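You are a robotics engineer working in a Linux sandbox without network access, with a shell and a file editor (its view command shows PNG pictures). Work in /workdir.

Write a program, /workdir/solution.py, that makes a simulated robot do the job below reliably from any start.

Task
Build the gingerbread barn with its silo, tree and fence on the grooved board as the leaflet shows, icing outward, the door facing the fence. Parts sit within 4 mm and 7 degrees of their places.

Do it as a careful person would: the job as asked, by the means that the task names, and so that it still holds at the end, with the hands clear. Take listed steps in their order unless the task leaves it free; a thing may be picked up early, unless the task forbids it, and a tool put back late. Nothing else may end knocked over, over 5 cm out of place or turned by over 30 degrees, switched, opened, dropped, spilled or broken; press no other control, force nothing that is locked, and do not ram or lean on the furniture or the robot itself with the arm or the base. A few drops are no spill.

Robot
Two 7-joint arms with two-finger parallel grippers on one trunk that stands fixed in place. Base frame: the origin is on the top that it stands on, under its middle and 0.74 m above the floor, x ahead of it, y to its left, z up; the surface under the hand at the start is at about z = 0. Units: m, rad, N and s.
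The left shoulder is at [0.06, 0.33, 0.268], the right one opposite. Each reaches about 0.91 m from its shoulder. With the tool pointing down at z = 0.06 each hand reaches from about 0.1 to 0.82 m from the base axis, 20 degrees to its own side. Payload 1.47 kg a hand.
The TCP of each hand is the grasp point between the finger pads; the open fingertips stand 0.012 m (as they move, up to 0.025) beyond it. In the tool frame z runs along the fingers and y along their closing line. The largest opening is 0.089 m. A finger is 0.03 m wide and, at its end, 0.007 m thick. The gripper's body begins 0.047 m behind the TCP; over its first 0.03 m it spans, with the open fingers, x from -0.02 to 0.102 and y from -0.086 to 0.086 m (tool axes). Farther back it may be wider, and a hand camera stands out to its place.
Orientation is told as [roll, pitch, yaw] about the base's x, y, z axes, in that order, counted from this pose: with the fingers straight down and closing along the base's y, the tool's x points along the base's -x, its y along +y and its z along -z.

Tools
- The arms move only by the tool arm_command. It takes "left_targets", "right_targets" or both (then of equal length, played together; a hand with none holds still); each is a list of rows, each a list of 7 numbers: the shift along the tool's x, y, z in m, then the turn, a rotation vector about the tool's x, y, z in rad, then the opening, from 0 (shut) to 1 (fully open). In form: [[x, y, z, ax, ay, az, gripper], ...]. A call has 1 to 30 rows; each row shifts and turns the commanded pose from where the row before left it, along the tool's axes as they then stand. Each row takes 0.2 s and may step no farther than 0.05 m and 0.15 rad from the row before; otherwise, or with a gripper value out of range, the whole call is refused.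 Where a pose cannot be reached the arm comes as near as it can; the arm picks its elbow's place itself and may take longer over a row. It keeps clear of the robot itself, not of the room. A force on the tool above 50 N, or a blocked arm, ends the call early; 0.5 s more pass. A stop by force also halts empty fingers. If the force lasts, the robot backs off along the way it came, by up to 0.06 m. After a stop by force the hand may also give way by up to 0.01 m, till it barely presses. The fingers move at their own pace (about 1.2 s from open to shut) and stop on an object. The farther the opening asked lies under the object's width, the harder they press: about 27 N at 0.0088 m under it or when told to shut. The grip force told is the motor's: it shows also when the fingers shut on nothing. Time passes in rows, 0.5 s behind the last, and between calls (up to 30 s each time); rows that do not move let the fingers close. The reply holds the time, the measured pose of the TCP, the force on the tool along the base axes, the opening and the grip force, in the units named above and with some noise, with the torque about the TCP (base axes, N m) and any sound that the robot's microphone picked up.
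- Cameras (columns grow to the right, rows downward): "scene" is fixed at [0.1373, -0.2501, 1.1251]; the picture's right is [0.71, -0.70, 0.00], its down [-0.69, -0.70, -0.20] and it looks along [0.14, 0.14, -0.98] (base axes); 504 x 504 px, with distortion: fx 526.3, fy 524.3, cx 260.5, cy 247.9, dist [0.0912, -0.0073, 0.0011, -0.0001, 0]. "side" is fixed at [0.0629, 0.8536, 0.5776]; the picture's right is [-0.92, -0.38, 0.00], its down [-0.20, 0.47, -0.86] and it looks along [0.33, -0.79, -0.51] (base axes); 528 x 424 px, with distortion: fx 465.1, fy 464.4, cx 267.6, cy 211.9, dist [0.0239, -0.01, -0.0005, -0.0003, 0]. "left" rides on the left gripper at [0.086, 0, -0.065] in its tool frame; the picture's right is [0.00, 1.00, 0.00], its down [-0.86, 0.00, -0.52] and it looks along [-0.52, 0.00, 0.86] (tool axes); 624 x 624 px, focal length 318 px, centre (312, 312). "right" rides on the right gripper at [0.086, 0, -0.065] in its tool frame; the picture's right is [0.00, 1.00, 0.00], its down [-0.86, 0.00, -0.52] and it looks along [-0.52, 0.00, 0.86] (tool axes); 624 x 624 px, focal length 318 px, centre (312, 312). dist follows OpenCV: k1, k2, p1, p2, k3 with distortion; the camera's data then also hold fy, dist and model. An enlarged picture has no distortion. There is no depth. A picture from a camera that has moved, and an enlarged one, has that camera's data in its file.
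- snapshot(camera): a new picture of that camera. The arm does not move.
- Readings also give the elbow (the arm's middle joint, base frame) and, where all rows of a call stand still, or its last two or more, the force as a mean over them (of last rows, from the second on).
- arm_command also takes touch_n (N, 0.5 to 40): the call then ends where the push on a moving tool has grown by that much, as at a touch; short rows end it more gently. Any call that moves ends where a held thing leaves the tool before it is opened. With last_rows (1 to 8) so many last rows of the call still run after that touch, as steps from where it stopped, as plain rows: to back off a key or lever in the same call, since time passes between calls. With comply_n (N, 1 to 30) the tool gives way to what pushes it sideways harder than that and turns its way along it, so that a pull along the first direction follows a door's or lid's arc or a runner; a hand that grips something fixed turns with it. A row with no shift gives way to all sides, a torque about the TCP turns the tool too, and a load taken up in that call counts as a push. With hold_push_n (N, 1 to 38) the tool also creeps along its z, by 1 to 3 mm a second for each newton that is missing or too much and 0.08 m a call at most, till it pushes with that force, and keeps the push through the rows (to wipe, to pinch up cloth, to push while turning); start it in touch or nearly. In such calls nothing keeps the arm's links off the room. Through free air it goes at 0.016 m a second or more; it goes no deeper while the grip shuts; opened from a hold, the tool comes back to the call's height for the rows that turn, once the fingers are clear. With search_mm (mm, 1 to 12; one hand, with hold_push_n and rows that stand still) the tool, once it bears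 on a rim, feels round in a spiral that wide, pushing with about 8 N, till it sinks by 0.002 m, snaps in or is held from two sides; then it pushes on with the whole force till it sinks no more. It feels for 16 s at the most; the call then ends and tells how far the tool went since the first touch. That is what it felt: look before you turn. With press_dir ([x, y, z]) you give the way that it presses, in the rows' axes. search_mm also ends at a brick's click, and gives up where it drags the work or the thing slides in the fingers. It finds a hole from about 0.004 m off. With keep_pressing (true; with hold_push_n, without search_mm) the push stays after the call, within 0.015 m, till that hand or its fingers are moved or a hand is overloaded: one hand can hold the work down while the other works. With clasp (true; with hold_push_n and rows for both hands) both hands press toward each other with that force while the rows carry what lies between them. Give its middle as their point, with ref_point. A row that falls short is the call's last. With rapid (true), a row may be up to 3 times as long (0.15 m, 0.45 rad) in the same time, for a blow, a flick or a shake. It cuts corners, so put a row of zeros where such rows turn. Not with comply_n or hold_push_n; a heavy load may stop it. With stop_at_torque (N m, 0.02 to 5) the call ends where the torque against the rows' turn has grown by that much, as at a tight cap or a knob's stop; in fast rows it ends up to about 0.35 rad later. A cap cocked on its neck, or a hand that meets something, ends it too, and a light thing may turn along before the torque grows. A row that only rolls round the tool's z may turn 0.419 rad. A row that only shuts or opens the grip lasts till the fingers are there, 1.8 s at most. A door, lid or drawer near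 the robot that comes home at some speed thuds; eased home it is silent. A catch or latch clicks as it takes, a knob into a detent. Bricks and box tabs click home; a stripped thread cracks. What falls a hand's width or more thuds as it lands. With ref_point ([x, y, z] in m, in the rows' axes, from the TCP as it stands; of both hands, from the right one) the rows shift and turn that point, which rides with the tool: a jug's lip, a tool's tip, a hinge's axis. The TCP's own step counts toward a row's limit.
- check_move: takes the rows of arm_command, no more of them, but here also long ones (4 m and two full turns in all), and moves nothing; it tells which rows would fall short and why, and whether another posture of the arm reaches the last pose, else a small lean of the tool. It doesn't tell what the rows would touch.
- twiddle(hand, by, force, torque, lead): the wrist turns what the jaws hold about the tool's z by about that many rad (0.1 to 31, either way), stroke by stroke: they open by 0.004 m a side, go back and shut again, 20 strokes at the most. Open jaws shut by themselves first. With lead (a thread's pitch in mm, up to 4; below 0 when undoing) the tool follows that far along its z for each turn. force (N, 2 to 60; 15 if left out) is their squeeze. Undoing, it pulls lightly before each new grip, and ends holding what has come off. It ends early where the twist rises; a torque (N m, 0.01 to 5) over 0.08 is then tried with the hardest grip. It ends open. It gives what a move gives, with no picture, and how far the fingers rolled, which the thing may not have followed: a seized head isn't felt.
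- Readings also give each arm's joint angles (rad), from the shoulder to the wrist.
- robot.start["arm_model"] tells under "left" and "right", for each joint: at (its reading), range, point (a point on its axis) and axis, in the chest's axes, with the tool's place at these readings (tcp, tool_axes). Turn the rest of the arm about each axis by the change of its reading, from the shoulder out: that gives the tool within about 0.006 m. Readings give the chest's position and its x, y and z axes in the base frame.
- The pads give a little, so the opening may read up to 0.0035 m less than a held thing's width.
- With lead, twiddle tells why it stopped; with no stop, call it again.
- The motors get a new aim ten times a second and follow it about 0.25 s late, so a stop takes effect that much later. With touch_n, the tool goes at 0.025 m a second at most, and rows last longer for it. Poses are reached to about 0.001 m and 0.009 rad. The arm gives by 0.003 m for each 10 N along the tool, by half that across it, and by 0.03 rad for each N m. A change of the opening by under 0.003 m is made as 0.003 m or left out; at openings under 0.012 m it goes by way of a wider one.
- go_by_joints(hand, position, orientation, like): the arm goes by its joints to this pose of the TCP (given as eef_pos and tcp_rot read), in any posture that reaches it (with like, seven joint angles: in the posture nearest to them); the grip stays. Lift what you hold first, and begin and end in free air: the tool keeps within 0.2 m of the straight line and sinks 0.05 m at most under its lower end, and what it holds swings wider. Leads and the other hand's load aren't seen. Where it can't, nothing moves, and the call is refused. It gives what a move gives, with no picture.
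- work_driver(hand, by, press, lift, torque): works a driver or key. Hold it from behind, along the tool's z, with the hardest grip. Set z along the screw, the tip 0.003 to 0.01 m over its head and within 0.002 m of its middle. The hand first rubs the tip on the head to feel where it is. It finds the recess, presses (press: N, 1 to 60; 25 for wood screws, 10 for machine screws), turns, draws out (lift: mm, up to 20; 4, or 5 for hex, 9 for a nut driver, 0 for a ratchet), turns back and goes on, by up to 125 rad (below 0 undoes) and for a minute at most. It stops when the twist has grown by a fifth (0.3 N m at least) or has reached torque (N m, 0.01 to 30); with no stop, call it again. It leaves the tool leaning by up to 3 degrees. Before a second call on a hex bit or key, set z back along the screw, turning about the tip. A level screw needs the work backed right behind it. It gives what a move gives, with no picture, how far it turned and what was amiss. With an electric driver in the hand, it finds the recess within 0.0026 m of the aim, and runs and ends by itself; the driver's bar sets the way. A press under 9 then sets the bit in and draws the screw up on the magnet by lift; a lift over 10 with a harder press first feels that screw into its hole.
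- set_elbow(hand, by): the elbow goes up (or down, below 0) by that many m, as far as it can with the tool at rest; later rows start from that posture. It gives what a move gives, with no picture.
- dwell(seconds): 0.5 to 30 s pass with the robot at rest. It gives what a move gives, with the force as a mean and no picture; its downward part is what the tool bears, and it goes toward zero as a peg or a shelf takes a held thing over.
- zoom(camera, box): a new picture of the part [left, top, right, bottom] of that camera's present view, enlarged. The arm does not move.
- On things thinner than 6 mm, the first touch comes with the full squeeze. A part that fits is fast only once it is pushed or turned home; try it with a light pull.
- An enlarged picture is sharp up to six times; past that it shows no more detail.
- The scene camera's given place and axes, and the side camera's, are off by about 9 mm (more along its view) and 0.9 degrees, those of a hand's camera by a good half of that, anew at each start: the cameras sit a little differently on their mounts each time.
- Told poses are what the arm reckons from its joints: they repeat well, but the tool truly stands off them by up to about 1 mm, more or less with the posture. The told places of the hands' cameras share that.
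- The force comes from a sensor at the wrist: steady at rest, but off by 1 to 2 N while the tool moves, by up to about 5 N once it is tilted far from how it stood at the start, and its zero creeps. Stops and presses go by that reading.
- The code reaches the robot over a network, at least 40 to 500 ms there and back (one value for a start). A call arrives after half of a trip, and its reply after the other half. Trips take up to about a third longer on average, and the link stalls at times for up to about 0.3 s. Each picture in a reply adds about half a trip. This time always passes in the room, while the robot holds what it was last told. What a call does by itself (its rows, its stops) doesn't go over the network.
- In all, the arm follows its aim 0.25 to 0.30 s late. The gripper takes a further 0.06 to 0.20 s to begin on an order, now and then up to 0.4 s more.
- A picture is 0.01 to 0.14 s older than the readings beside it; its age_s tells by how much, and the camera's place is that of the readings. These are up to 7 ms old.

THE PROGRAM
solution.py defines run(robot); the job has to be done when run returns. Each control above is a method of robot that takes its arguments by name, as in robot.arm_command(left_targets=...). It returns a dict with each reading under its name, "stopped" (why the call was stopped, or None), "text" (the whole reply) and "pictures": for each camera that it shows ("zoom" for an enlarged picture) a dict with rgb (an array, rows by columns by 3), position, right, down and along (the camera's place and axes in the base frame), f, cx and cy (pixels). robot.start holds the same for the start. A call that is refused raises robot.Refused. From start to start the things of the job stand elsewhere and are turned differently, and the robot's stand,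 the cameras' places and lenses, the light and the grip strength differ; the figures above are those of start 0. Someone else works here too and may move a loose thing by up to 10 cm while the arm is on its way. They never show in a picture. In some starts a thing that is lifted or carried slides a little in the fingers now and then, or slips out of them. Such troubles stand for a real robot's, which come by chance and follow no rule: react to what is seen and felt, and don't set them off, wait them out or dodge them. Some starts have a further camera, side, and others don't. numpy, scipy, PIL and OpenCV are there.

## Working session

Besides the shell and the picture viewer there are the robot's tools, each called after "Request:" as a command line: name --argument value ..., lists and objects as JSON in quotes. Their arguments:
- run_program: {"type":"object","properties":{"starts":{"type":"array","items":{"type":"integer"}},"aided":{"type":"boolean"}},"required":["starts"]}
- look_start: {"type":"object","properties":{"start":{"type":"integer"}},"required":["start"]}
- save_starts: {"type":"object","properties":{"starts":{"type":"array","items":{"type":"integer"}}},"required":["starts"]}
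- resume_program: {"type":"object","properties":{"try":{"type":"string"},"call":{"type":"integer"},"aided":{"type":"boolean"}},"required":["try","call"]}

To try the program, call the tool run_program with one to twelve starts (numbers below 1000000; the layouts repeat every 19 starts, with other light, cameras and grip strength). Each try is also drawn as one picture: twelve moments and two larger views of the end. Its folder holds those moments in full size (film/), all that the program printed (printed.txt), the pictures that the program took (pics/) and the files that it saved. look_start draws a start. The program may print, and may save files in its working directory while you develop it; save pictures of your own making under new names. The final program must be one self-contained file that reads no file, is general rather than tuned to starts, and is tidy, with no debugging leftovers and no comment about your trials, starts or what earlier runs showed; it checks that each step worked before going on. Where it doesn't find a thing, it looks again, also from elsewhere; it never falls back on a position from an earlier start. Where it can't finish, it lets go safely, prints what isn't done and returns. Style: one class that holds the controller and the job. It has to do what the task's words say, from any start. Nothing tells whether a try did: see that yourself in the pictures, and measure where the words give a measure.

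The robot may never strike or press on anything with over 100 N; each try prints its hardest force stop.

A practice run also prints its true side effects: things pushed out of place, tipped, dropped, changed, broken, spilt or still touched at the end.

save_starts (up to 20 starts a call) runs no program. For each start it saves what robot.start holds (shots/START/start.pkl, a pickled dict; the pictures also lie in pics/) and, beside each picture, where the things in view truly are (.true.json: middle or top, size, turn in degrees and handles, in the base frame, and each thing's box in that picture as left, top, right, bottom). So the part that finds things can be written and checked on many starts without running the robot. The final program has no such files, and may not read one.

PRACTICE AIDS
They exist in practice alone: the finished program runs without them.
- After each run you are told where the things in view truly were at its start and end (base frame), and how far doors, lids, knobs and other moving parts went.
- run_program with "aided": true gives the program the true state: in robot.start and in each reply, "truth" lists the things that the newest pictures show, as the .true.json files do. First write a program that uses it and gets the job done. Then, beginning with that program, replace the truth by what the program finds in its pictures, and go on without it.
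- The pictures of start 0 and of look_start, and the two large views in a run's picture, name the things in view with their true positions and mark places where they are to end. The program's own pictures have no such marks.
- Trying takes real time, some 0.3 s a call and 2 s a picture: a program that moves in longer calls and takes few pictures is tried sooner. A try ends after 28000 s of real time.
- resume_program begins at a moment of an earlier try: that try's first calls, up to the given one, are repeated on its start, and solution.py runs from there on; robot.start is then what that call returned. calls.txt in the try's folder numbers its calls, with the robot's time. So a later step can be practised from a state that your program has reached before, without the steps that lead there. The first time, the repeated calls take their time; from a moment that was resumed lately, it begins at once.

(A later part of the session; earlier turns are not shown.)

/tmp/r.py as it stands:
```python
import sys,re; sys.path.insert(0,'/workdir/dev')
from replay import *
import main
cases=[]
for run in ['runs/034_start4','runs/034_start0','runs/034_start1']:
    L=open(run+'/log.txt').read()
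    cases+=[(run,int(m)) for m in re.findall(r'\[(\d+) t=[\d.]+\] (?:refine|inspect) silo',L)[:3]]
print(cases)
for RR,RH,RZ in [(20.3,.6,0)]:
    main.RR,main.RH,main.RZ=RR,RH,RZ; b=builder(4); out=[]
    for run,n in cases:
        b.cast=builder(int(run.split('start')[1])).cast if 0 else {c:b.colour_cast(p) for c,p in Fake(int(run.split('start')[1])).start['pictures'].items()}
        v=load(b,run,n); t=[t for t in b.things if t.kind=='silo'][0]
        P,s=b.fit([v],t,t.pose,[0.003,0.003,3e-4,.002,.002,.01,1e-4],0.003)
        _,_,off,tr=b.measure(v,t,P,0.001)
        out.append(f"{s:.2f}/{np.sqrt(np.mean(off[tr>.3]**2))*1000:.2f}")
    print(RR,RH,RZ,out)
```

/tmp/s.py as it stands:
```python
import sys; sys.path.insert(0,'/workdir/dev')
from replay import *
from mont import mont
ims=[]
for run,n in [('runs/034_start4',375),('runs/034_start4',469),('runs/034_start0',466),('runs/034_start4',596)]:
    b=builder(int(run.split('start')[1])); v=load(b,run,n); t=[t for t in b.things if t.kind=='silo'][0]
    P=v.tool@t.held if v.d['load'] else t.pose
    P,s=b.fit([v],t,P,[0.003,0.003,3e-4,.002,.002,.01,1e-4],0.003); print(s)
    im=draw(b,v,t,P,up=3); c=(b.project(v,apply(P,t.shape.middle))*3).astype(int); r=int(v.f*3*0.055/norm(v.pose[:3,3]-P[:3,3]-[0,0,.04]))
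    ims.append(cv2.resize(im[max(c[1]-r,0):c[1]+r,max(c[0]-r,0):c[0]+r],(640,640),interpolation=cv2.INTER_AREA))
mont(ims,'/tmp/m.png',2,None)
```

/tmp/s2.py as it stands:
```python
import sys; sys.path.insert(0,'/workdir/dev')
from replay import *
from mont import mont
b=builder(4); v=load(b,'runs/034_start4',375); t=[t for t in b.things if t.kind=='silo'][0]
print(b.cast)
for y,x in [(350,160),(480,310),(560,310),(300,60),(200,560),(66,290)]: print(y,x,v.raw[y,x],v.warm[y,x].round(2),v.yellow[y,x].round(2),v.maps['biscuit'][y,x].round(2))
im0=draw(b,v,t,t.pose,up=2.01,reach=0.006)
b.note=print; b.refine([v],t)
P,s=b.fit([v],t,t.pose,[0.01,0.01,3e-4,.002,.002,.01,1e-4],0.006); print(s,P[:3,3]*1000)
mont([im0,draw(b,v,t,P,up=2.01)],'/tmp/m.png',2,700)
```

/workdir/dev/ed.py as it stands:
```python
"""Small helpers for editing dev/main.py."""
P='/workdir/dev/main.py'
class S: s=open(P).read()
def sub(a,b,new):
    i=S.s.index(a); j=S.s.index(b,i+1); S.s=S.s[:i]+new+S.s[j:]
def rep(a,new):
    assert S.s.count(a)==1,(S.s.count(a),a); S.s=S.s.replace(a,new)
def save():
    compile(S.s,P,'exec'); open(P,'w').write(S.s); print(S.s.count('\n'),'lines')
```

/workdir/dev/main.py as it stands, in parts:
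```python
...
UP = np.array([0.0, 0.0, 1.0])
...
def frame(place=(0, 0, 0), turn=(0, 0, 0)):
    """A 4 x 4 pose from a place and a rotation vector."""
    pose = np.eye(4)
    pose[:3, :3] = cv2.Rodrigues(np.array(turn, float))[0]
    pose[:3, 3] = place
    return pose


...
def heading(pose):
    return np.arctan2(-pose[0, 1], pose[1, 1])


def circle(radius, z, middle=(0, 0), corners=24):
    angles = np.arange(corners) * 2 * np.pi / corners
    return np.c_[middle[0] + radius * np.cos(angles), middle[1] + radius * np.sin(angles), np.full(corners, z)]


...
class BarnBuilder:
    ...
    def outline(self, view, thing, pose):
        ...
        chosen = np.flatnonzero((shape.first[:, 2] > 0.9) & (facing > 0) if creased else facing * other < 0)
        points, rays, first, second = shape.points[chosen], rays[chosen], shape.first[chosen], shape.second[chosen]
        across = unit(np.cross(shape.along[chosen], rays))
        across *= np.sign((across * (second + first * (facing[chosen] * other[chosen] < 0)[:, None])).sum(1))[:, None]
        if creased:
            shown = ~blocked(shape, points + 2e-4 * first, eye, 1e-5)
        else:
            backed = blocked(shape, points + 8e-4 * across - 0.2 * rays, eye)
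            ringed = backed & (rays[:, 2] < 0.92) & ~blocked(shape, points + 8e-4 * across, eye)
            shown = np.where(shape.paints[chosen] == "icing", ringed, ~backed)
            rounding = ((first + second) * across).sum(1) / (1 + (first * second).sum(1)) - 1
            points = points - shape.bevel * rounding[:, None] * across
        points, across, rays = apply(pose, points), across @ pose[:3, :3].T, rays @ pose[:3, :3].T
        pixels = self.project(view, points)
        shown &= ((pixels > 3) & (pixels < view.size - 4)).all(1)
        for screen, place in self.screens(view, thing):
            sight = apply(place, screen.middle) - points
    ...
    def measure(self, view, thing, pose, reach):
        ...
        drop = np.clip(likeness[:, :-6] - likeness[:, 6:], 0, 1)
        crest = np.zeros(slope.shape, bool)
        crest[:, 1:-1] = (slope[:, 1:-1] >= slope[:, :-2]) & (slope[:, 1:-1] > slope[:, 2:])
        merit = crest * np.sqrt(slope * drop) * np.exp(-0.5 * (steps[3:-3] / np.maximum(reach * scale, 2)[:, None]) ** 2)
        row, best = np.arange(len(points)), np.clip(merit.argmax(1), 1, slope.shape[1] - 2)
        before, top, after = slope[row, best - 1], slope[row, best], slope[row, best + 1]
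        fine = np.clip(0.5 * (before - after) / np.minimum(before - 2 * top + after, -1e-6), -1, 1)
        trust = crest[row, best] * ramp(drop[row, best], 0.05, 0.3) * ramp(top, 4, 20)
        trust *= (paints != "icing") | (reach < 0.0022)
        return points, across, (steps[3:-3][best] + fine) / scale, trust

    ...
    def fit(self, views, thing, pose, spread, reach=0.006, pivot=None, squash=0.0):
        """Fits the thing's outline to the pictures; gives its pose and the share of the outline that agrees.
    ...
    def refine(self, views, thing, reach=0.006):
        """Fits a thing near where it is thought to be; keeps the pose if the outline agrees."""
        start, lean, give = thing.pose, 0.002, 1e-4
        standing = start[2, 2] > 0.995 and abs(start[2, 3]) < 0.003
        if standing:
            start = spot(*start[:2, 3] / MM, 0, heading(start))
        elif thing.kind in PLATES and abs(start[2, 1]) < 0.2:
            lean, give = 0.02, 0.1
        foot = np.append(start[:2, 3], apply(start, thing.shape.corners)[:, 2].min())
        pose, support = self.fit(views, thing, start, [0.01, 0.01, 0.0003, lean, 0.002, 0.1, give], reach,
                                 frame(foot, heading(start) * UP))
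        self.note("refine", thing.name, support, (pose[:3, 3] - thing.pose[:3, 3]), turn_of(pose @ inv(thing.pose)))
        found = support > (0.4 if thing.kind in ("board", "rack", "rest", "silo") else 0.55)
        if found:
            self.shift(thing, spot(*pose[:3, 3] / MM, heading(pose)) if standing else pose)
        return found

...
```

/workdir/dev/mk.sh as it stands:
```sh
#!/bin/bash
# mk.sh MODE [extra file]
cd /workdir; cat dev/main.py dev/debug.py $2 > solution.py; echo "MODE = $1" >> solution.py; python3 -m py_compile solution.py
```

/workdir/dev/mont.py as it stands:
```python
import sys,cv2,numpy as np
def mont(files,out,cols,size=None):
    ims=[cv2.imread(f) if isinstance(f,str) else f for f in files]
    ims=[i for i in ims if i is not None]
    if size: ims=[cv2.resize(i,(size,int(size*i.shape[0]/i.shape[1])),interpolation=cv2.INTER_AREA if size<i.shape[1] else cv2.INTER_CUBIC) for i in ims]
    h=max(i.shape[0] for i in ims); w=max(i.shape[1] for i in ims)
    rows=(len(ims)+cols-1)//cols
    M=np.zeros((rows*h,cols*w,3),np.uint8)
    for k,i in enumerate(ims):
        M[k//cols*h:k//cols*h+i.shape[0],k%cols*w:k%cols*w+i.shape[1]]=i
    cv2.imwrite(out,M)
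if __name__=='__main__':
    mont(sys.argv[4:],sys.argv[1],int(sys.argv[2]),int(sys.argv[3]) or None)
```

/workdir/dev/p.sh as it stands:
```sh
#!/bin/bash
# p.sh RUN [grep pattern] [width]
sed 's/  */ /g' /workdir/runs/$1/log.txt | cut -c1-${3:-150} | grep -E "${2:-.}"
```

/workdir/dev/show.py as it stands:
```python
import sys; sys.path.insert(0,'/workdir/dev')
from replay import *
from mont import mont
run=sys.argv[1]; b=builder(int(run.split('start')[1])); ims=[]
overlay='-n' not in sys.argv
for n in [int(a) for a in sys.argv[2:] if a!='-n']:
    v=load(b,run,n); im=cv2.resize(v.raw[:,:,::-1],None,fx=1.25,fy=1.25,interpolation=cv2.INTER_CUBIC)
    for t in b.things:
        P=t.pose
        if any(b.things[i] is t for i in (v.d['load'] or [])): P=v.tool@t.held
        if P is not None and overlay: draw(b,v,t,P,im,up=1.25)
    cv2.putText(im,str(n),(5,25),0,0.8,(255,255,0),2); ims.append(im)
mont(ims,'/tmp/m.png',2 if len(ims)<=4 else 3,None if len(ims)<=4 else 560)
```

View /tmp/m.png

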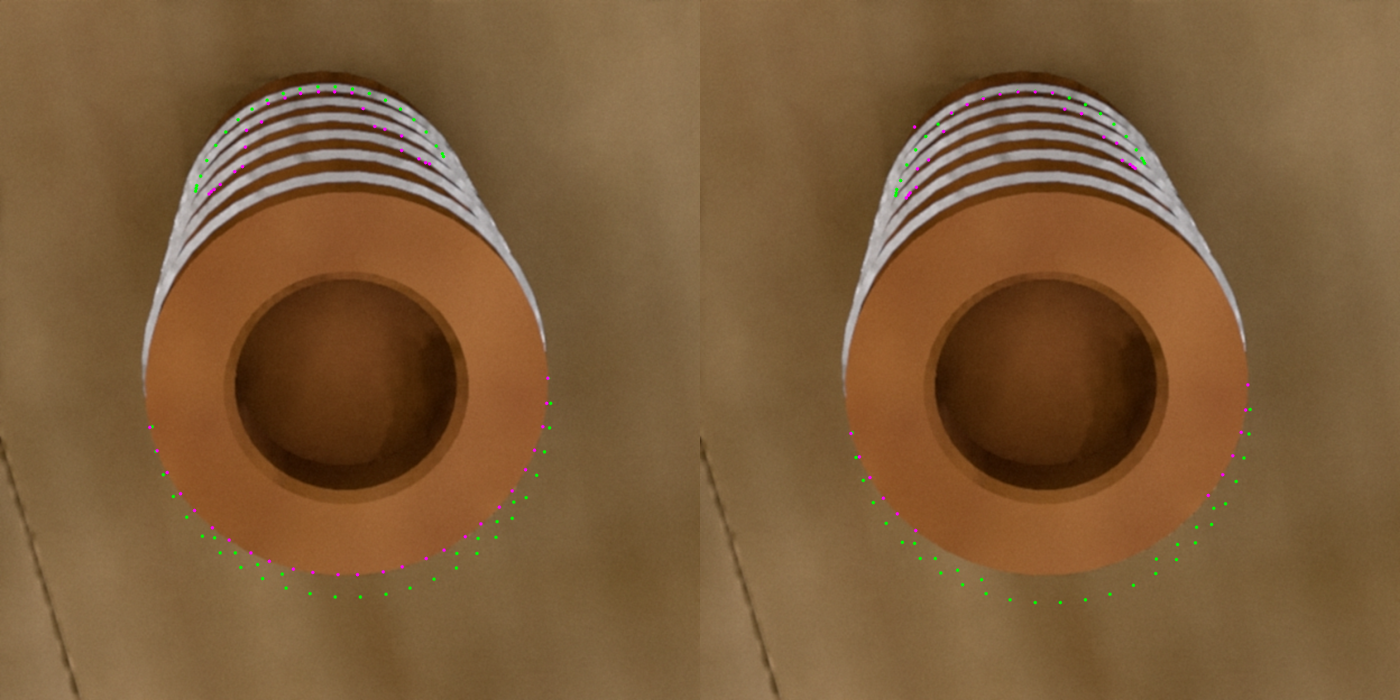

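```bash
cd /workdir; cat > /tmp/e.py <<'E'
import sys; sys.path.insert(0,'/workdir/dev')
from ed import *
rep('''        trust *= (paints != "icing") | (reach < 0.0022)
''','')
rep("backed & (rays[:, 2] < 0.92) & ~blocked","backed & (facing[chosen] * other[chosen] < -0.1) & ~blocked")
rep('''        pose, support = self.fit(views, thing, start, [0.01, 0.01, 0.0003, lean, 0.002, 0.1, give], reach,
                                 frame(foot, heading(start) * UP))
''','''        pose, support = start, -1
        for aside in [np.zeros(3), *circle(0.5 * reach, 0, corners=6)]:
            if support < 0.65:
                found = self.fit(views, thing, frame(aside) @ start, [0.01, 0.01, 0.0003, lean, 0.002, 0.1, give],
                                 reach / 2 if aside.any() else reach, frame(foot + aside, heading(start) * UP))
                pose, support = found if found[1] > support + 0.05 else (pose, support)
''')
save()
E
python3 /tmp/e.py; python3 /tmp/s2.py | tail -2; python3 /tmp/s.py; python3 /tmp/r.py
```

```text
1435 lines
refine silo 0.7982456140350878 [0. 0. 0.] [0. 0. 0.]
0.7982456140350878 [470.98 -78.07  -0.22]
0.45454545454545453
0.8012820512820513
0.6825396825396826
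0.6412213740458015
[('runs/034_start4', 375), ('runs/034_start4', 457), ('runs/034_start4', 501), ('runs/034_start0', 333), ('runs/034_start0', 368), ('runs/034_start0', 466), ('runs/034_start1', 360), ('runs/034_start1', 376), ('runs/034_start1', 497)]
20.3 0.6 0 ['0.45/0.32', '0.85/0.29', '0.90/0.24', '0.91/0.31', '0.91/0.21', '0.68/0.36', '0.95/0.26', '0.93/0.20', '0.68/0.38']
```

```bash
cd /workdir; sed -i 's/backed \& (facing\[chosen\] \* other\[chosen\] < -0.1) \& ~blocked/backed \& ~blocked/' dev/main.py; echo 'RESUME="/workdir/runs/034_start2/state0284_window_gable.pkl"' > /tmp/x.py; dev/mk.sh Resumed /tmp/x.py; sed -n '283,286p' runs/034_start2/calls.txt | cut -c1-100
```

```text
283 449.9 s go_by_joints
284 449.9 s check_move
285 451.1 s go_by_joints
286 451.2 s check_move
```

Request:
resume_program --try "034_start2" --call 284

```text
start 2: the program ran to its end; ended at 881 s after 273 calls; force stops 0; side effects: gb wall0 is still touched; picture: runs/035_start2/film.png
truly, at the start (base frame, m): grooved cake board middle [0.228, -0.262, 0.01], turned 92.0 degrees; door gable middle [0.35, -0.072, 0.055], turned -87.0 degrees; window gable middle [0.275, -0.496, 0.055], turned -79.0 degrees; gingerbread wall middle [0.298, -0.075, 0.034], turned -87.0 degrees; gingerbread roof middle [0.428, 0.073, 0.012], turned -89.0 degrees; gingerbread wall middle [0.224, -0.506, 0.034], turned -79.0 degrees; gingerbread roof middle [-0.007, -0.501, 0.012], turned -162.0 degrees; peppermint stick middle [0.241, 0.062, 0.02], turned -177.0 degrees; gingerbread silo middle [-0.036, -0.274, 0.043], turned -50.0 degrees; candy dome middle [0.231, -0.684, 0.015], turned 15.0 degrees; gingerbread tree middle [0.172, -0.516, 0.044], turned -79.0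 degrees; gingerbread fence middle [0.246, -0.077, 0.025], turned -87.0 degrees; gingerbread leaflet middle [0.508, -0.23, 0.133], turned -91.0 degrees; biscuit rest middle [0.298, -0.075, 0.009], turned -87.0 degrees; candy rest middle [0.241, 0.062, 0.01], turned -87.0 degrees; biscuit rest middle [0.224, -0.506, 0.009], turned -79.0 degrees
truly, at the end (base frame, m): grooved cake board middle [0.228, -0.262, 0.01], turned 92.0 degrees; door gable middle [0.254, -0.299, 0.057], turned 92.0 degrees; window gable middle [0.151, -0.303, 0.057], turned -88.0 degrees; gingerbread wall middle [0.19, -0.258, 0.151], turned -178.0 degrees; gingerbread roof middle [0.428, 0.073, 0.012], turned -89.0 degrees; gingerbread wall middle [0.224, -0.506, 0.034], turned -79.0 degrees; gingerbread roof middle [-0.007, -0.501, 0.012], turned -162.0 degrees; peppermint stick middle [0.241, 0.062, 0.02], turned -177.0 degrees; gingerbread silo middle [-0.036, -0.274, 0.043], turned -50.0 degrees; candy dome middle [0.231, -0.684, 0.015], turned 15.0 degrees; gingerbread tree middle [0.173, -0.516, 0.044], turned -79.0 degrees; gingerbread fence middle [0.246, -0.077, 0.025], turned -87.0 degrees; biscuit rest middle [0.298, -0.075, 0.009], turned -87.0 degrees; biscuit rest middle [0.224, -0.506, 0.009], turned -79.0 degrees; gingerbread leaflet middle [0.508, -0.23, 0.133], turned -91.0 degrees; candy rest middle [0.241, 0.062, 0.01], turned -87.0 degrees
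Setback: the wall does not go in.
Setback: the left hand did not arrive (out of reach).
Setback: the left hand did not arrive (out of reach).
Setback: the left hand did not arrive (out of reach).
Setback: the left hand did not arrive (out of reach).
Setback: the left hand did not arrive (out of reach).
Setback: the left hand did not arrive (out of reach).
Setback: the left hand did not arrive (out of reach).
Setback: the left hand did not arrive (out of reach).
Setback: the left hand did not arrive (out of reach).
EXC Trouble('the left hand did not arrive (out of reach)')
seated 2 hops 23 slides []
```

```bash
cd /workdir; dev/p.sh 035_start2 "." 200 | grep -v "swivel\|slide \|near seat" | head -100 | cut -c1-170
```

```text
 [2 check_move] left hand would fall short: row 6, 7, 8, 9, 10, 11, 12, 13, 14, 15, 16, 17, 18, 19, 20, 21 (row 6: the arm would meet the other arm; short by 0.013 m and 
 [4 check_move] left hand would fall short: row 6, 7, 8, 9, 10, 11, 12, 13, 14, 15, 16, 17, 18, 19, 20, 21 (row 6: the arm would meet the other arm; short by 0.014 m and 
 [6 check_move] left hand would fall short: row 6, 7, 8, 9, 10, 11, 12, 13, 14, 15, 16, 17, 18, 19, 20, 21 (row 6: the arm would meet the other arm; short by 0.02 m and 0
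 [8 check_move] left hand would fall short: row 6, 7, 8, 9, 10, 11, 12, 13, 14, 15, 16, 17, 18, 19, 20, 21 (row 6: the arm would meet the other arm; short by 0.018 m and 
 [10 check_move] left hand would fall short: row 6, 7, 8, 9, 10, 11, 12, 13, 14, 15, 16, 17, 18, 19, 20, 21 (row 6: the arm would meet the other arm; short by 0.009 m and
 [12 check_move] left hand would fall short: row 6, 7, 8, 9, 10, 11, 12, 13, 14, 15, 16, 17, 18, 19, 20, 21 (row 6: the arm would meet the other arm; short by 0.016 m and
 [14 check_move] left hand would fall short: row 6, 7, 8, 9, 10, 11, 12, 13, 14, 15, 16, 17, 18, 19, 20, 21 (row 6: the arm would meet the other arm; short by 0.022 m and
 [16 check_move] left hand would fall short: row 6, 7, 8, 9, 10, 11, 12, 13, 14, 15, 16, 17, 18, 19, 20, 21 (row 6: the arm would meet the other arm; short by 0.011 m and
 [18 check_move] left hand would fall short: row 6, 7, 8, 9, 10, 11, 12, 13, 14, 15, 16, 17, 18, 19, 20, 21 (row 6: the arm would meet the other arm; short by 0.012 m and
 [20 check_move] left hand would fall short: row 6, 7, 8, 9, 10, 11, 12, 13, 14, 15, 16, 17, 18, 19, 20, 21 (row 6: the arm would meet the other arm; short by 0.011 m and
 [22 check_move] left hand would fall short: row 6, 7, 8, 9, 10, 11, 12, 13, 14, 15, 16, 17, 18, 19, 20, 21 (row 6: the arm would meet the other arm; short by 0.012 m and
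 [24 check_move] left hand would fall short: row 6, 7, 8, 9, 10, 11, 12, 13, 14, 15, 16, 17, 18, 19, 20, 21 (row 6: the arm would meet the other arm; short by 0.011 m and
 [29 check_move] right hand would fall short: row 19, 20, 21 (row 19: the arm would meet the robot's body; short by 0.029 m and 0.0 rad; no clear posture reaches the last
 [31 check_move] right hand would fall short: row 19, 20, 21 (row 19: the arm would meet the robot's body; short by 0.032 m and 0.0 rad; no clear posture reaches the last
 [33 check_move] right hand would fall short: row 19, 20, 21 (row 19: the arm would meet the robot's body; short by 0.029 m and 0.0 rad; no clear posture reaches the last
 [35 check_move] right hand would fall short: row 19, 20, 21 (row 19: the arm would meet the robot's body; short by 0.026 m and 0.0 rad; no clear posture reaches the last
 [37 check_move] right hand would fall short: row 19, 20, 21 (row 19: the arm would meet the robot's body; short by 0.012 m and 0.0 rad; no clear posture reaches the last
 [39 check_move] right hand would fall short: row 19, 20, 21 (row 19: the arm would meet the robot's body; short by 0.01 m and 0.0 rad; no clear posture reaches the last 
 [41 check_move] right hand would fall short: row 19, 20, 21 (row 19: the arm would meet the robot's body; short by 0.007 m and 0.0 rad; no clear posture reaches the last
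 [43 check_move] right hand would fall short: row 19, 20, 21 (row 19: the arm would meet the robot's body; short by 0.006 m and 0.0 rad; no clear posture reaches the last
[45 t=517.1] plan window gable right 0 10.42 0
[52 t=525.4] refine window gable 0.9907 [ 0.27 0.06 -0.02] [-0.25 2.22 0.26]
[56 t=532.3] gripped window gable 6.7 8.1
[61 t=541.5] refine rack 0.864 [-0.02 0.05 -0.36] [-0.43 0.36 0.57]
[62 t=541.5] in hand window gable 0.8495 [-0. 0.06 -0. ] [ 1.1 -0. -1.63]
[64 t=544.3] in hand window gable 0.8696 [-0. -0.01 -0. ] [ 1.15 -0. -1.06]
[65 t=550.5] lowered window gable 0 True -0.7546 [-0. -0. 0.] [-0.4 -0.06 -0.76]
 [72 check_move] right hand would fall short: row 20, 21 (row 20: the arm would meet the robot's body; short by 0.007 m and 0.0 rad; no clear posture reaches the last pos
 [74 check_move] right hand would fall short: row 20, 21 (row 20: the arm would meet the robot's body; short by 0.006 m and 0.0 rad; no clear posture reaches the last pos
 [76 check_move] right hand would fall short: row 21 (row 21: the arm would meet the robot's body; short by 0.024 m and 0.0 rad; no clear posture reaches the last pose fr
 [78 check_move] right hand would fall short: row 21 (row 21: the arm would meet the robot's body; short by 0.028 m and 0.0 rad; no clear posture reaches the last pose fr
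[80 t=577.4] plan window gable right 4 16.85 70
[87 t=585.8] refine window gable 0.9954 [ 0.74 -1.3 -0.45] [-0.32 -0.08 -2.54]
[91 t=592.8] gripped window gable 6.1 23.7
[95 t=597.7] gripped window gable 5.7 26.9
[99 t=602.1] gripped window gable 6.1 5.7
[104 t=612.7] refine board 0.7509 [ 0.81 0.26 -0.15] [ 3.71 -0.78 -0.22]
[105 t=612.7] in hand window gable 0.8469 [-0. -0.02 -0. ] [-0.38 -0. 1.59]
[107 t=615.6] in hand window gable 0.9184 [-0. -0.03 -0. ] [-0.19 -0. 0.88]
[108 t=619.6] lowered window gable 0 True 10.07 [0. 0. 0.] [-0.5 -0.1 10.07]
[110 t=620.8] in hand window gable 0.8878 [-0. 0. -0.] [-0.34 -0. 1.22]
[111 t=626.9] lowered window gable 1 True 0.04844 [-0.04 1.1 -0. ] [-1.05 0.52 0.04]
[115 t=631.1] refine board 0.6988 [0.21 1. 0.22] [-2.28 -1.12 -0.08]
[115 t=631.1] inspect window gable 1 [ 0.24 -0.57 0.13] [ -6.35 0.25 -11.61]
 [124 check_move] left hand would fall short: row 19 (row 19: the arm would meet the other arm; short by 0.009 m and 0.122 rad; another posture of the arm reaches the las
[126 t=653.3] plan door gable left 1 3.098 20
[133 t=662.4] refine door gable 0.9836 [-0. 0.26 1.01] [-0.15 -1.1 -5.28]
[137 t=669.8] gripped door gable 6.1 25.4
[141 t=674.8] gripped door gable 6.1 26.7
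[145 t=679.2] gripped door gable 6.3 5.5
[150 t=688.4] refine board 0.7421 [ 0.45 -0.39 0.92] [-3.34 2.06 -0.91]
[151 t=688.4] in hand door gable 0.9302 [ 0. -1. 0.] [1.22 0. 5.97]
[153 t=691.3] in hand door gable 0.9462 [ 0. -0.97 -0. ] [1.35 0. 5.73]
[154 t=697.3] lowered door gable 0 True 1.979 [0. 0. 0.] [ 0.13 -0.05 1.98]
[158 t=701.5] refine board 0.8329 [-0.29 0.15 -0.05] [-2.77 2.76 0.63]
[158 t=701.5] inspect door gable 0.9834 [ 0.35 -0.55 0.09] [-3.4 0.52 1.58]
 [162 check_move] left hand would fall short: row 17, 18, 19, 20, 21 (row 17: the arm would meet the other arm; short by 0.023 m and 0.175 rad; no clear posture reaches t
 [164 check_move] left hand would fall short: row 19, 20, 21 (row 19: the arm would meet the other arm; short by 0.026 m and 0.209 rad; no clear posture reaches the last 
 [166 check_move] left hand would fall short: row 17, 18, 19, 20, 21 (row 17: the arm would meet the other arm; short by 0.026 m and 0.209 rad; no clear posture reaches t
 [168 check_move] left hand would fall short: row 19, 20, 21 (row 19: the arm would meet the other arm; short by 0.026 m and 0.209 rad; no clear posture reaches the last 
 [170 check_move] left hand would fall short: row 17, 18, 19, 20, 21 (row 17: the arm would meet the other arm; short by 0.006 m and 0.035 rad; no clear posture reaches t
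 [172 check_move] left hand would fall short: row 17, 18, 19, 20, 21 (row 17: the arm would meet the other arm; short by 0.014 m and 0.227 rad; no clear posture reaches t
 [174 check_move] left hand would fall short: row 17, 18, 19, 20, 21 (row 17: the arm would meet the other arm; short by 0.007 m and 0.035 rad; no clear posture reaches t
 [176 check_move] left hand would fall short: row 19, 20, 21 (row 19: the arm would meet the other arm; short by 0.023 m and 0.192 rad; another posture of the arm reaches
 [178 check_move] left hand would fall short: row 17, 18, 19, 20, 21 (row 17: the arm would meet the other arm; short by 0.018 m and 0.279 rad; no clear posture reaches t
[180 t=740.6] plan wall left 9 5.584 40
[187 t=748.9] refine wall 0.9664 [-0.8 1.05 0.37] [ 1.1 -7.23 -0.07]
[191 t=755.4] gripped wall 6.1 22.9
[195 t=760.2] gripped wall 5.7 26.7
[199 t=764.6] gripped wall 6.1 5
[203 t=771.2] refine board 0.7375 [-1.05 0.93 -0.69] [-2.7 -0.56 2.28]
[204 t=771.2] in hand wall 0.5714 [ 0. -0.46 -0. ] [1.98 0. 1.28]
[206 t=774.1] in hand wall 0.7414 [ 0. -0.53 -0. ] [ 2.65 -0. 0.96]
[207 t=776.4] lowered wall 0 True 67.95 [0. 0. 0.] [ 0.07 -0.97 67.95]
[209 t=777.5] in hand wall 0.7963 [ 0. -0.43 -0. ] [2.33 0. 0.47]
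[210 t=779.7] lowered wall 1 True 67.05 [ 1.1 0.04 -0. ] [ 0.11 -0.07 67.05]
[212 t=780.9] in hand wall 0.6 [-0. -0.26 -0. ] [ 1.4 -0. 0.53]
[213 t=783.2] lowered wall 2 True 65.85 [-1.1 -0.04 0. ] [ 0.5 -0.63 65.85]
[215 t=784.4] in hand wall 0.4909 [-0. -0. 0.] [-0.11 -0. 0.29]
[216 t=786.5] lowered wall 3 True 67.25 [ 0.59 -0.94 0. ] [-0.54 1.13 67.25]
[218 t=787.7] in hand wall 0.7778 [ 0. -0.59 -0. ] [3.44 0. 0.72]
[219 t=790.1] lowered wall 4 True 63.75 [ 0.51 0.98 -0. ] [-0.64 -0.93 63.75]
[221 t=791.4] in hand wall 0.5536 [ 0. -0.11 0. ] [0.43 0. 0.55]
[222 t=793.6] lowered wall 5 True 65.15 [-0.51 -0.98 0. ] [ 0.55 1.14 65.15]
[224 t=794.8] in hand wall 0.8182 [ 0. -0.7 -0. ] [ 3.54 -0. 2.09]
[225 t=797.3] lowered wall 6 True 64.35 [-0.59 0.94 -0. ] [ 0.76 -0.6 64.35]
[227 t=798.5] in hand wall 0.5455 [-0. -0.05 -0. ] [ 0. -0. 0.75]
[228 t=801.8] lowered wall 7 True 62.05 [ 1.69 -0.89 0. ] [-1.9 0.99 62.05]
[230 t=803.0] in hand wall 0.5614 [ 0. -0.44 -0. ] [2.11 0. 1.65]
[231 t=807.0] lowered wall 8 True 60.54 [ 1.61 1.02 -0. ] [-0.83 -1.09 60.54]
[233 t=808.2] in hand wall 0.4561 [-0. 0.14 -0. ] [-0.91 0. 0.16]
[234 t=812.1] lowered wall 9 True 60.84 [-1.61 -1.02 0. ] [ 0.97 1.09 60.84]
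[236 t=813.3] in hand wall 0.4182 [ 0. 0.16 -0. ] [-0.37 0. -0.8 ]
[237 t=817.0] lowered wall 10 True 60.24 [-1.69 0.89 -0. ] [ 1.55 -1.35 60.24]
[239 t=818.2] in hand wall 0.4423 [ 0. 0.26 -0. ] [-1.2 0. -0.6]
[240 t=822.5] lowered wall 11 True 59.24 [ 2.2 0.08 -0. ] [-1.74 -0.23 59.24]
[242 t=823.7] in hand wall 0.4138 [ 0. 0.22 -0. ] [-1.01 0. -0.51]
[243 t=828.0] lowered wall 12 True 58.84 [-2.2 -0.08 0. ] [ 2.84 0.29 58.84]
[245 t=829.2] in hand wall 0.3962 [ 0. 0.24 -0. ] [-0.96 0. -0.72]
[246 t=834.0] lowered wall 13 True 50.94 [ 0.07 -1.91 0. ] [ 0.27 2.05 50.94]
```

```bash
cd /workdir; dev/p.sh 035_start2 "." 200 | grep -v "swivel\|slide \|near seat\|in hand" | sed -n '/lowered wall 13/,$p' | head -20 | cut -c1-220; python3 dev/show.py runs/035_start2 183 187 204 209
```

```text
[246 t=834.0] lowered wall 13 True 50.94 [ 0.07 -1.91 0. ] [ 0.27 2.05 50.94]
[249 t=840.7] lowered wall 14 True 41.74 [-0.07 1.91 -0. ] [-0.51 -1.7 41.74]
[252 t=847.8] lowered wall 15 True 34.84 [ 1.17 -1.87 0. ] [-1.17 1.46 34.84]
[255 t=855.2] lowered wall 16 True 35.74 [ 1.03 1.95 -0. ] [-1.36 -1.75 35.74]
[258 t=862.6] lowered wall 17 True 34.84 [-1.03 -1.95 0. ] [ 1.14 2.36 34.84]
[261 t=870.1] lowered wall 18 True 35.53 [-1.17 1.87 -0. ] [ 0.85 -1.67 35.53]
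[262 t=871.5] TROUBLE the wall does not go in
 [263 arm_command] left hand out of reach, approached as far as the arm can: row 5 (row 5: the arm would meet the other arm; short by 0.003 m and 0.0 rad)
 [264 arm_command] left hand out of reach, approached as far as the arm can: row 1 (row 1: the arm would meet the other arm; short by 0.01 m and 0.0 rad)
[264 t=873.9] TROUBLE the left hand did not arrive (out of reach)
 [265 arm_command] left hand out of reach, approached as far as the arm can: row 1 (row 1: the arm would meet the other arm; short by 0.009 m and 0.0 rad)
[265 t=874.7] TROUBLE the left hand did not arrive (out of reach)
 [266 arm_command] left hand out of reach, approached as far as the arm can: row 1 (row 1: the arm would meet the other arm; short by 0.009 m and 0.0 rad)
[266 t=875.5] TROUBLE the left hand did not arrive (out of reach)
 [267 arm_command] left hand out of reach, approached as far as the arm can: row 1 (row 1: the arm would meet the other arm; short by 0.009 m and 0.0 rad)
[267 t=876.3] TROUBLE the left hand did not arrive (out of reach)
 [268 arm_command] left hand out of reach, approached as far as the arm can: row 1 (row 1: the arm would meet the other arm; short by 0.009 m and 0.0 rad)
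[268 t=877.1] TROUBLE the left hand did not arrive (out of reach)
 [269 arm_command] left hand out of reach, approached as far as the arm can: row 1 (row 1: the arm would meet the other arm; short by 0.009 m and 0.0 rad)
[269 t=877.9] TROUBLE the left hand did not arrive (out of reach)Traceback (most recent call last):
  File "/workdir/dev/show.py", line 7, in <module>
    v=load(b,run,n); im=cv2.resize(v.raw[:,:,::-1],None,fx=1.25,fy=1.25,interpolation=cv2.INTER_CUBIC)
  File "/workdir/dev/replay.py", line 17, in load
    d=pickle.load(open(f'{run}/view{n:04d}.pkl','rb'))
                  ~~~~^^^^^^^^^^^^^^^^^^^^^^^^^^^^^^^
FileNotFoundError: [Errno 2] No such file or directory: 'runs/035_start2/view0183.pkl'
```

View /tmp/m.png

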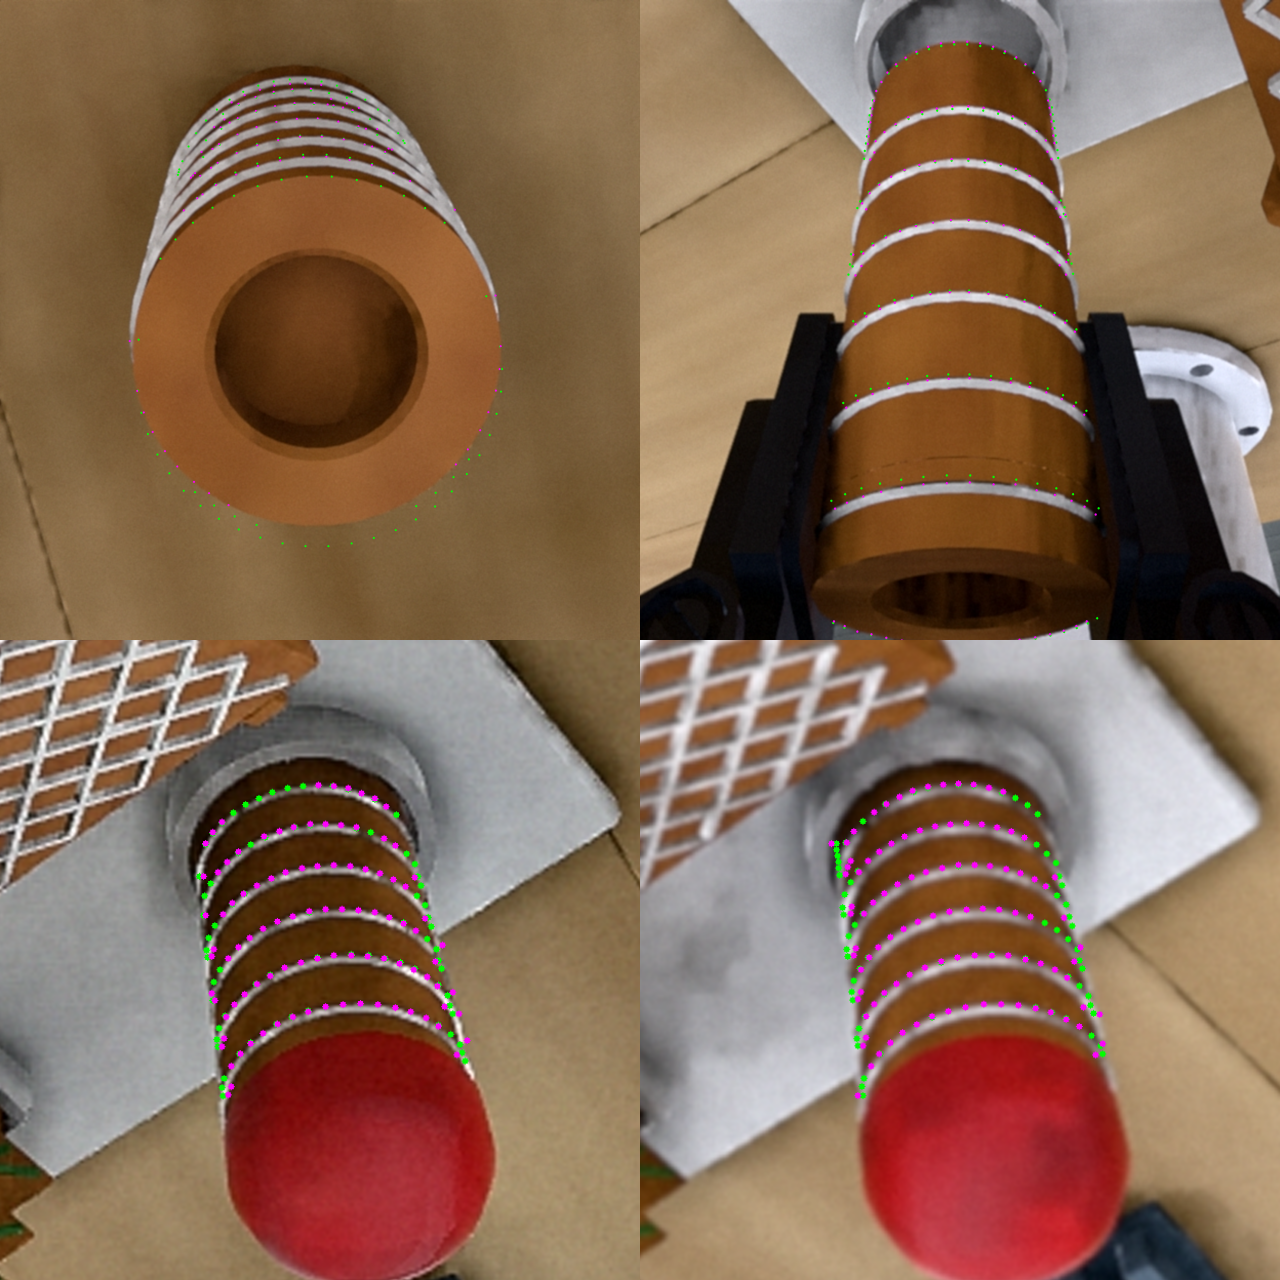

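```bash
cd /workdir; ls runs/035_start2/view0{18,20}*; python3 dev/show.py runs/035_start2 185 187 204 209
```

```text
runs/035_start2/view0185.pkl
runs/035_start2/view0187.pkl
runs/035_start2/view0203.pkl
runs/035_start2/view0204.pkl
runs/035_start2/view0206.pkl
runs/035_start2/view0209.pkl
```

View /tmp/m.png

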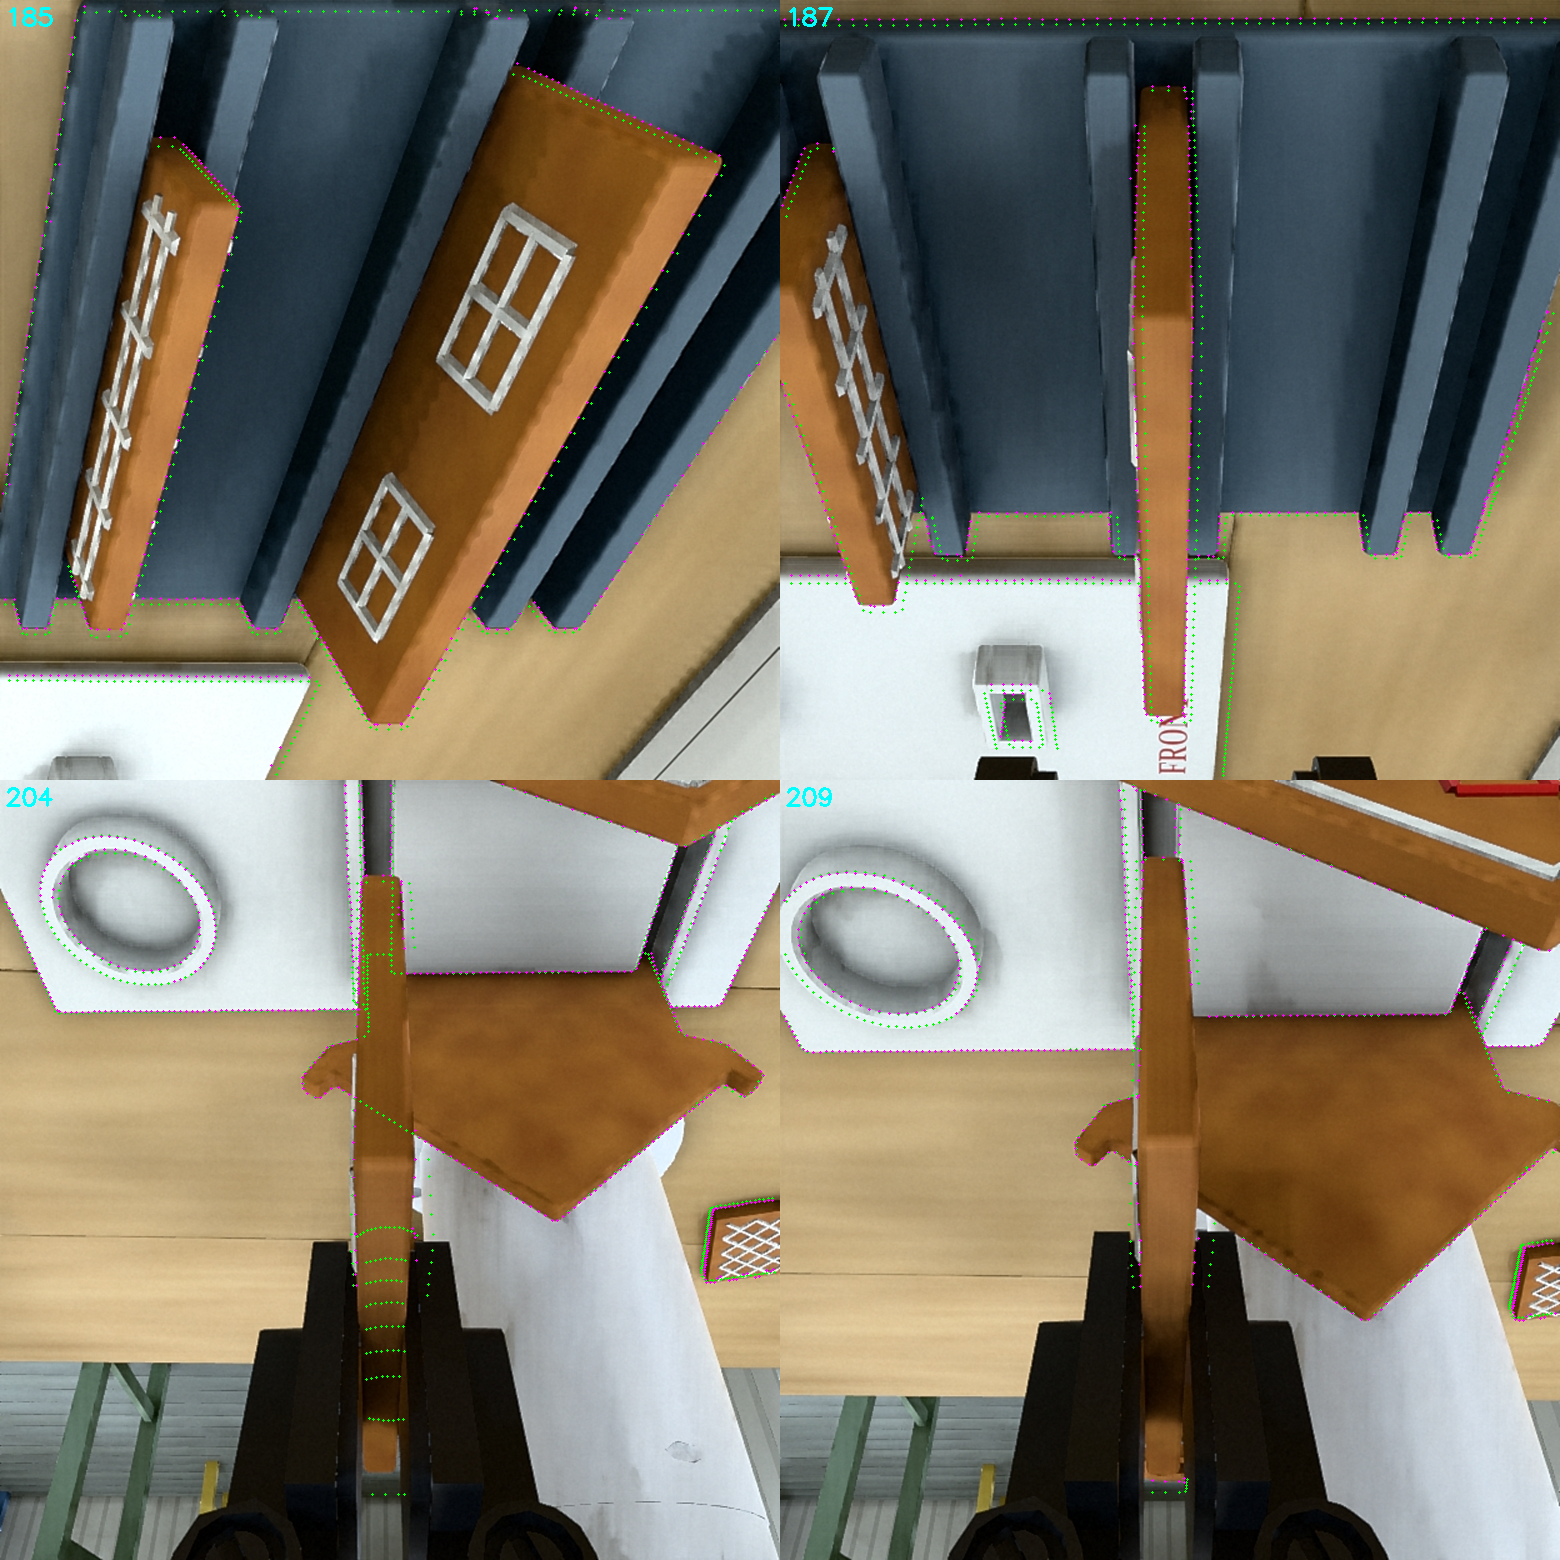

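```bash
cd /workdir; dev/p.sh 035_start2 "slide wall|GRIP" 100 | head -8; python3 dev/show.py runs/035_start2 203 206 212 227 242 260
```

```text
[204 t=771.2] slide wall 17 20.59 [16571.95 52000. ] 0
[206 t=774.1] slide wall 2 29.19 [21940.73 56000. ] 0
[209 t=777.5] slide wall 2 23.82 [17882.22 54000. ] 0
[212 t=780.9] slide wall 1 19.62 [17420.05 54000. ] 0
[215 t=784.4] slide wall 1 18.92 [17898.64 54000. ] 0
[218 t=787.7] slide wall 1 17.78 [17227.7 53000. ] 0
[221 t=791.4] slide wall 0 16.89 [16888.69 55000. ] 0
[224 t=794.8] slide wall -1 14.7 [ 9910.76 54000. ] 0
```

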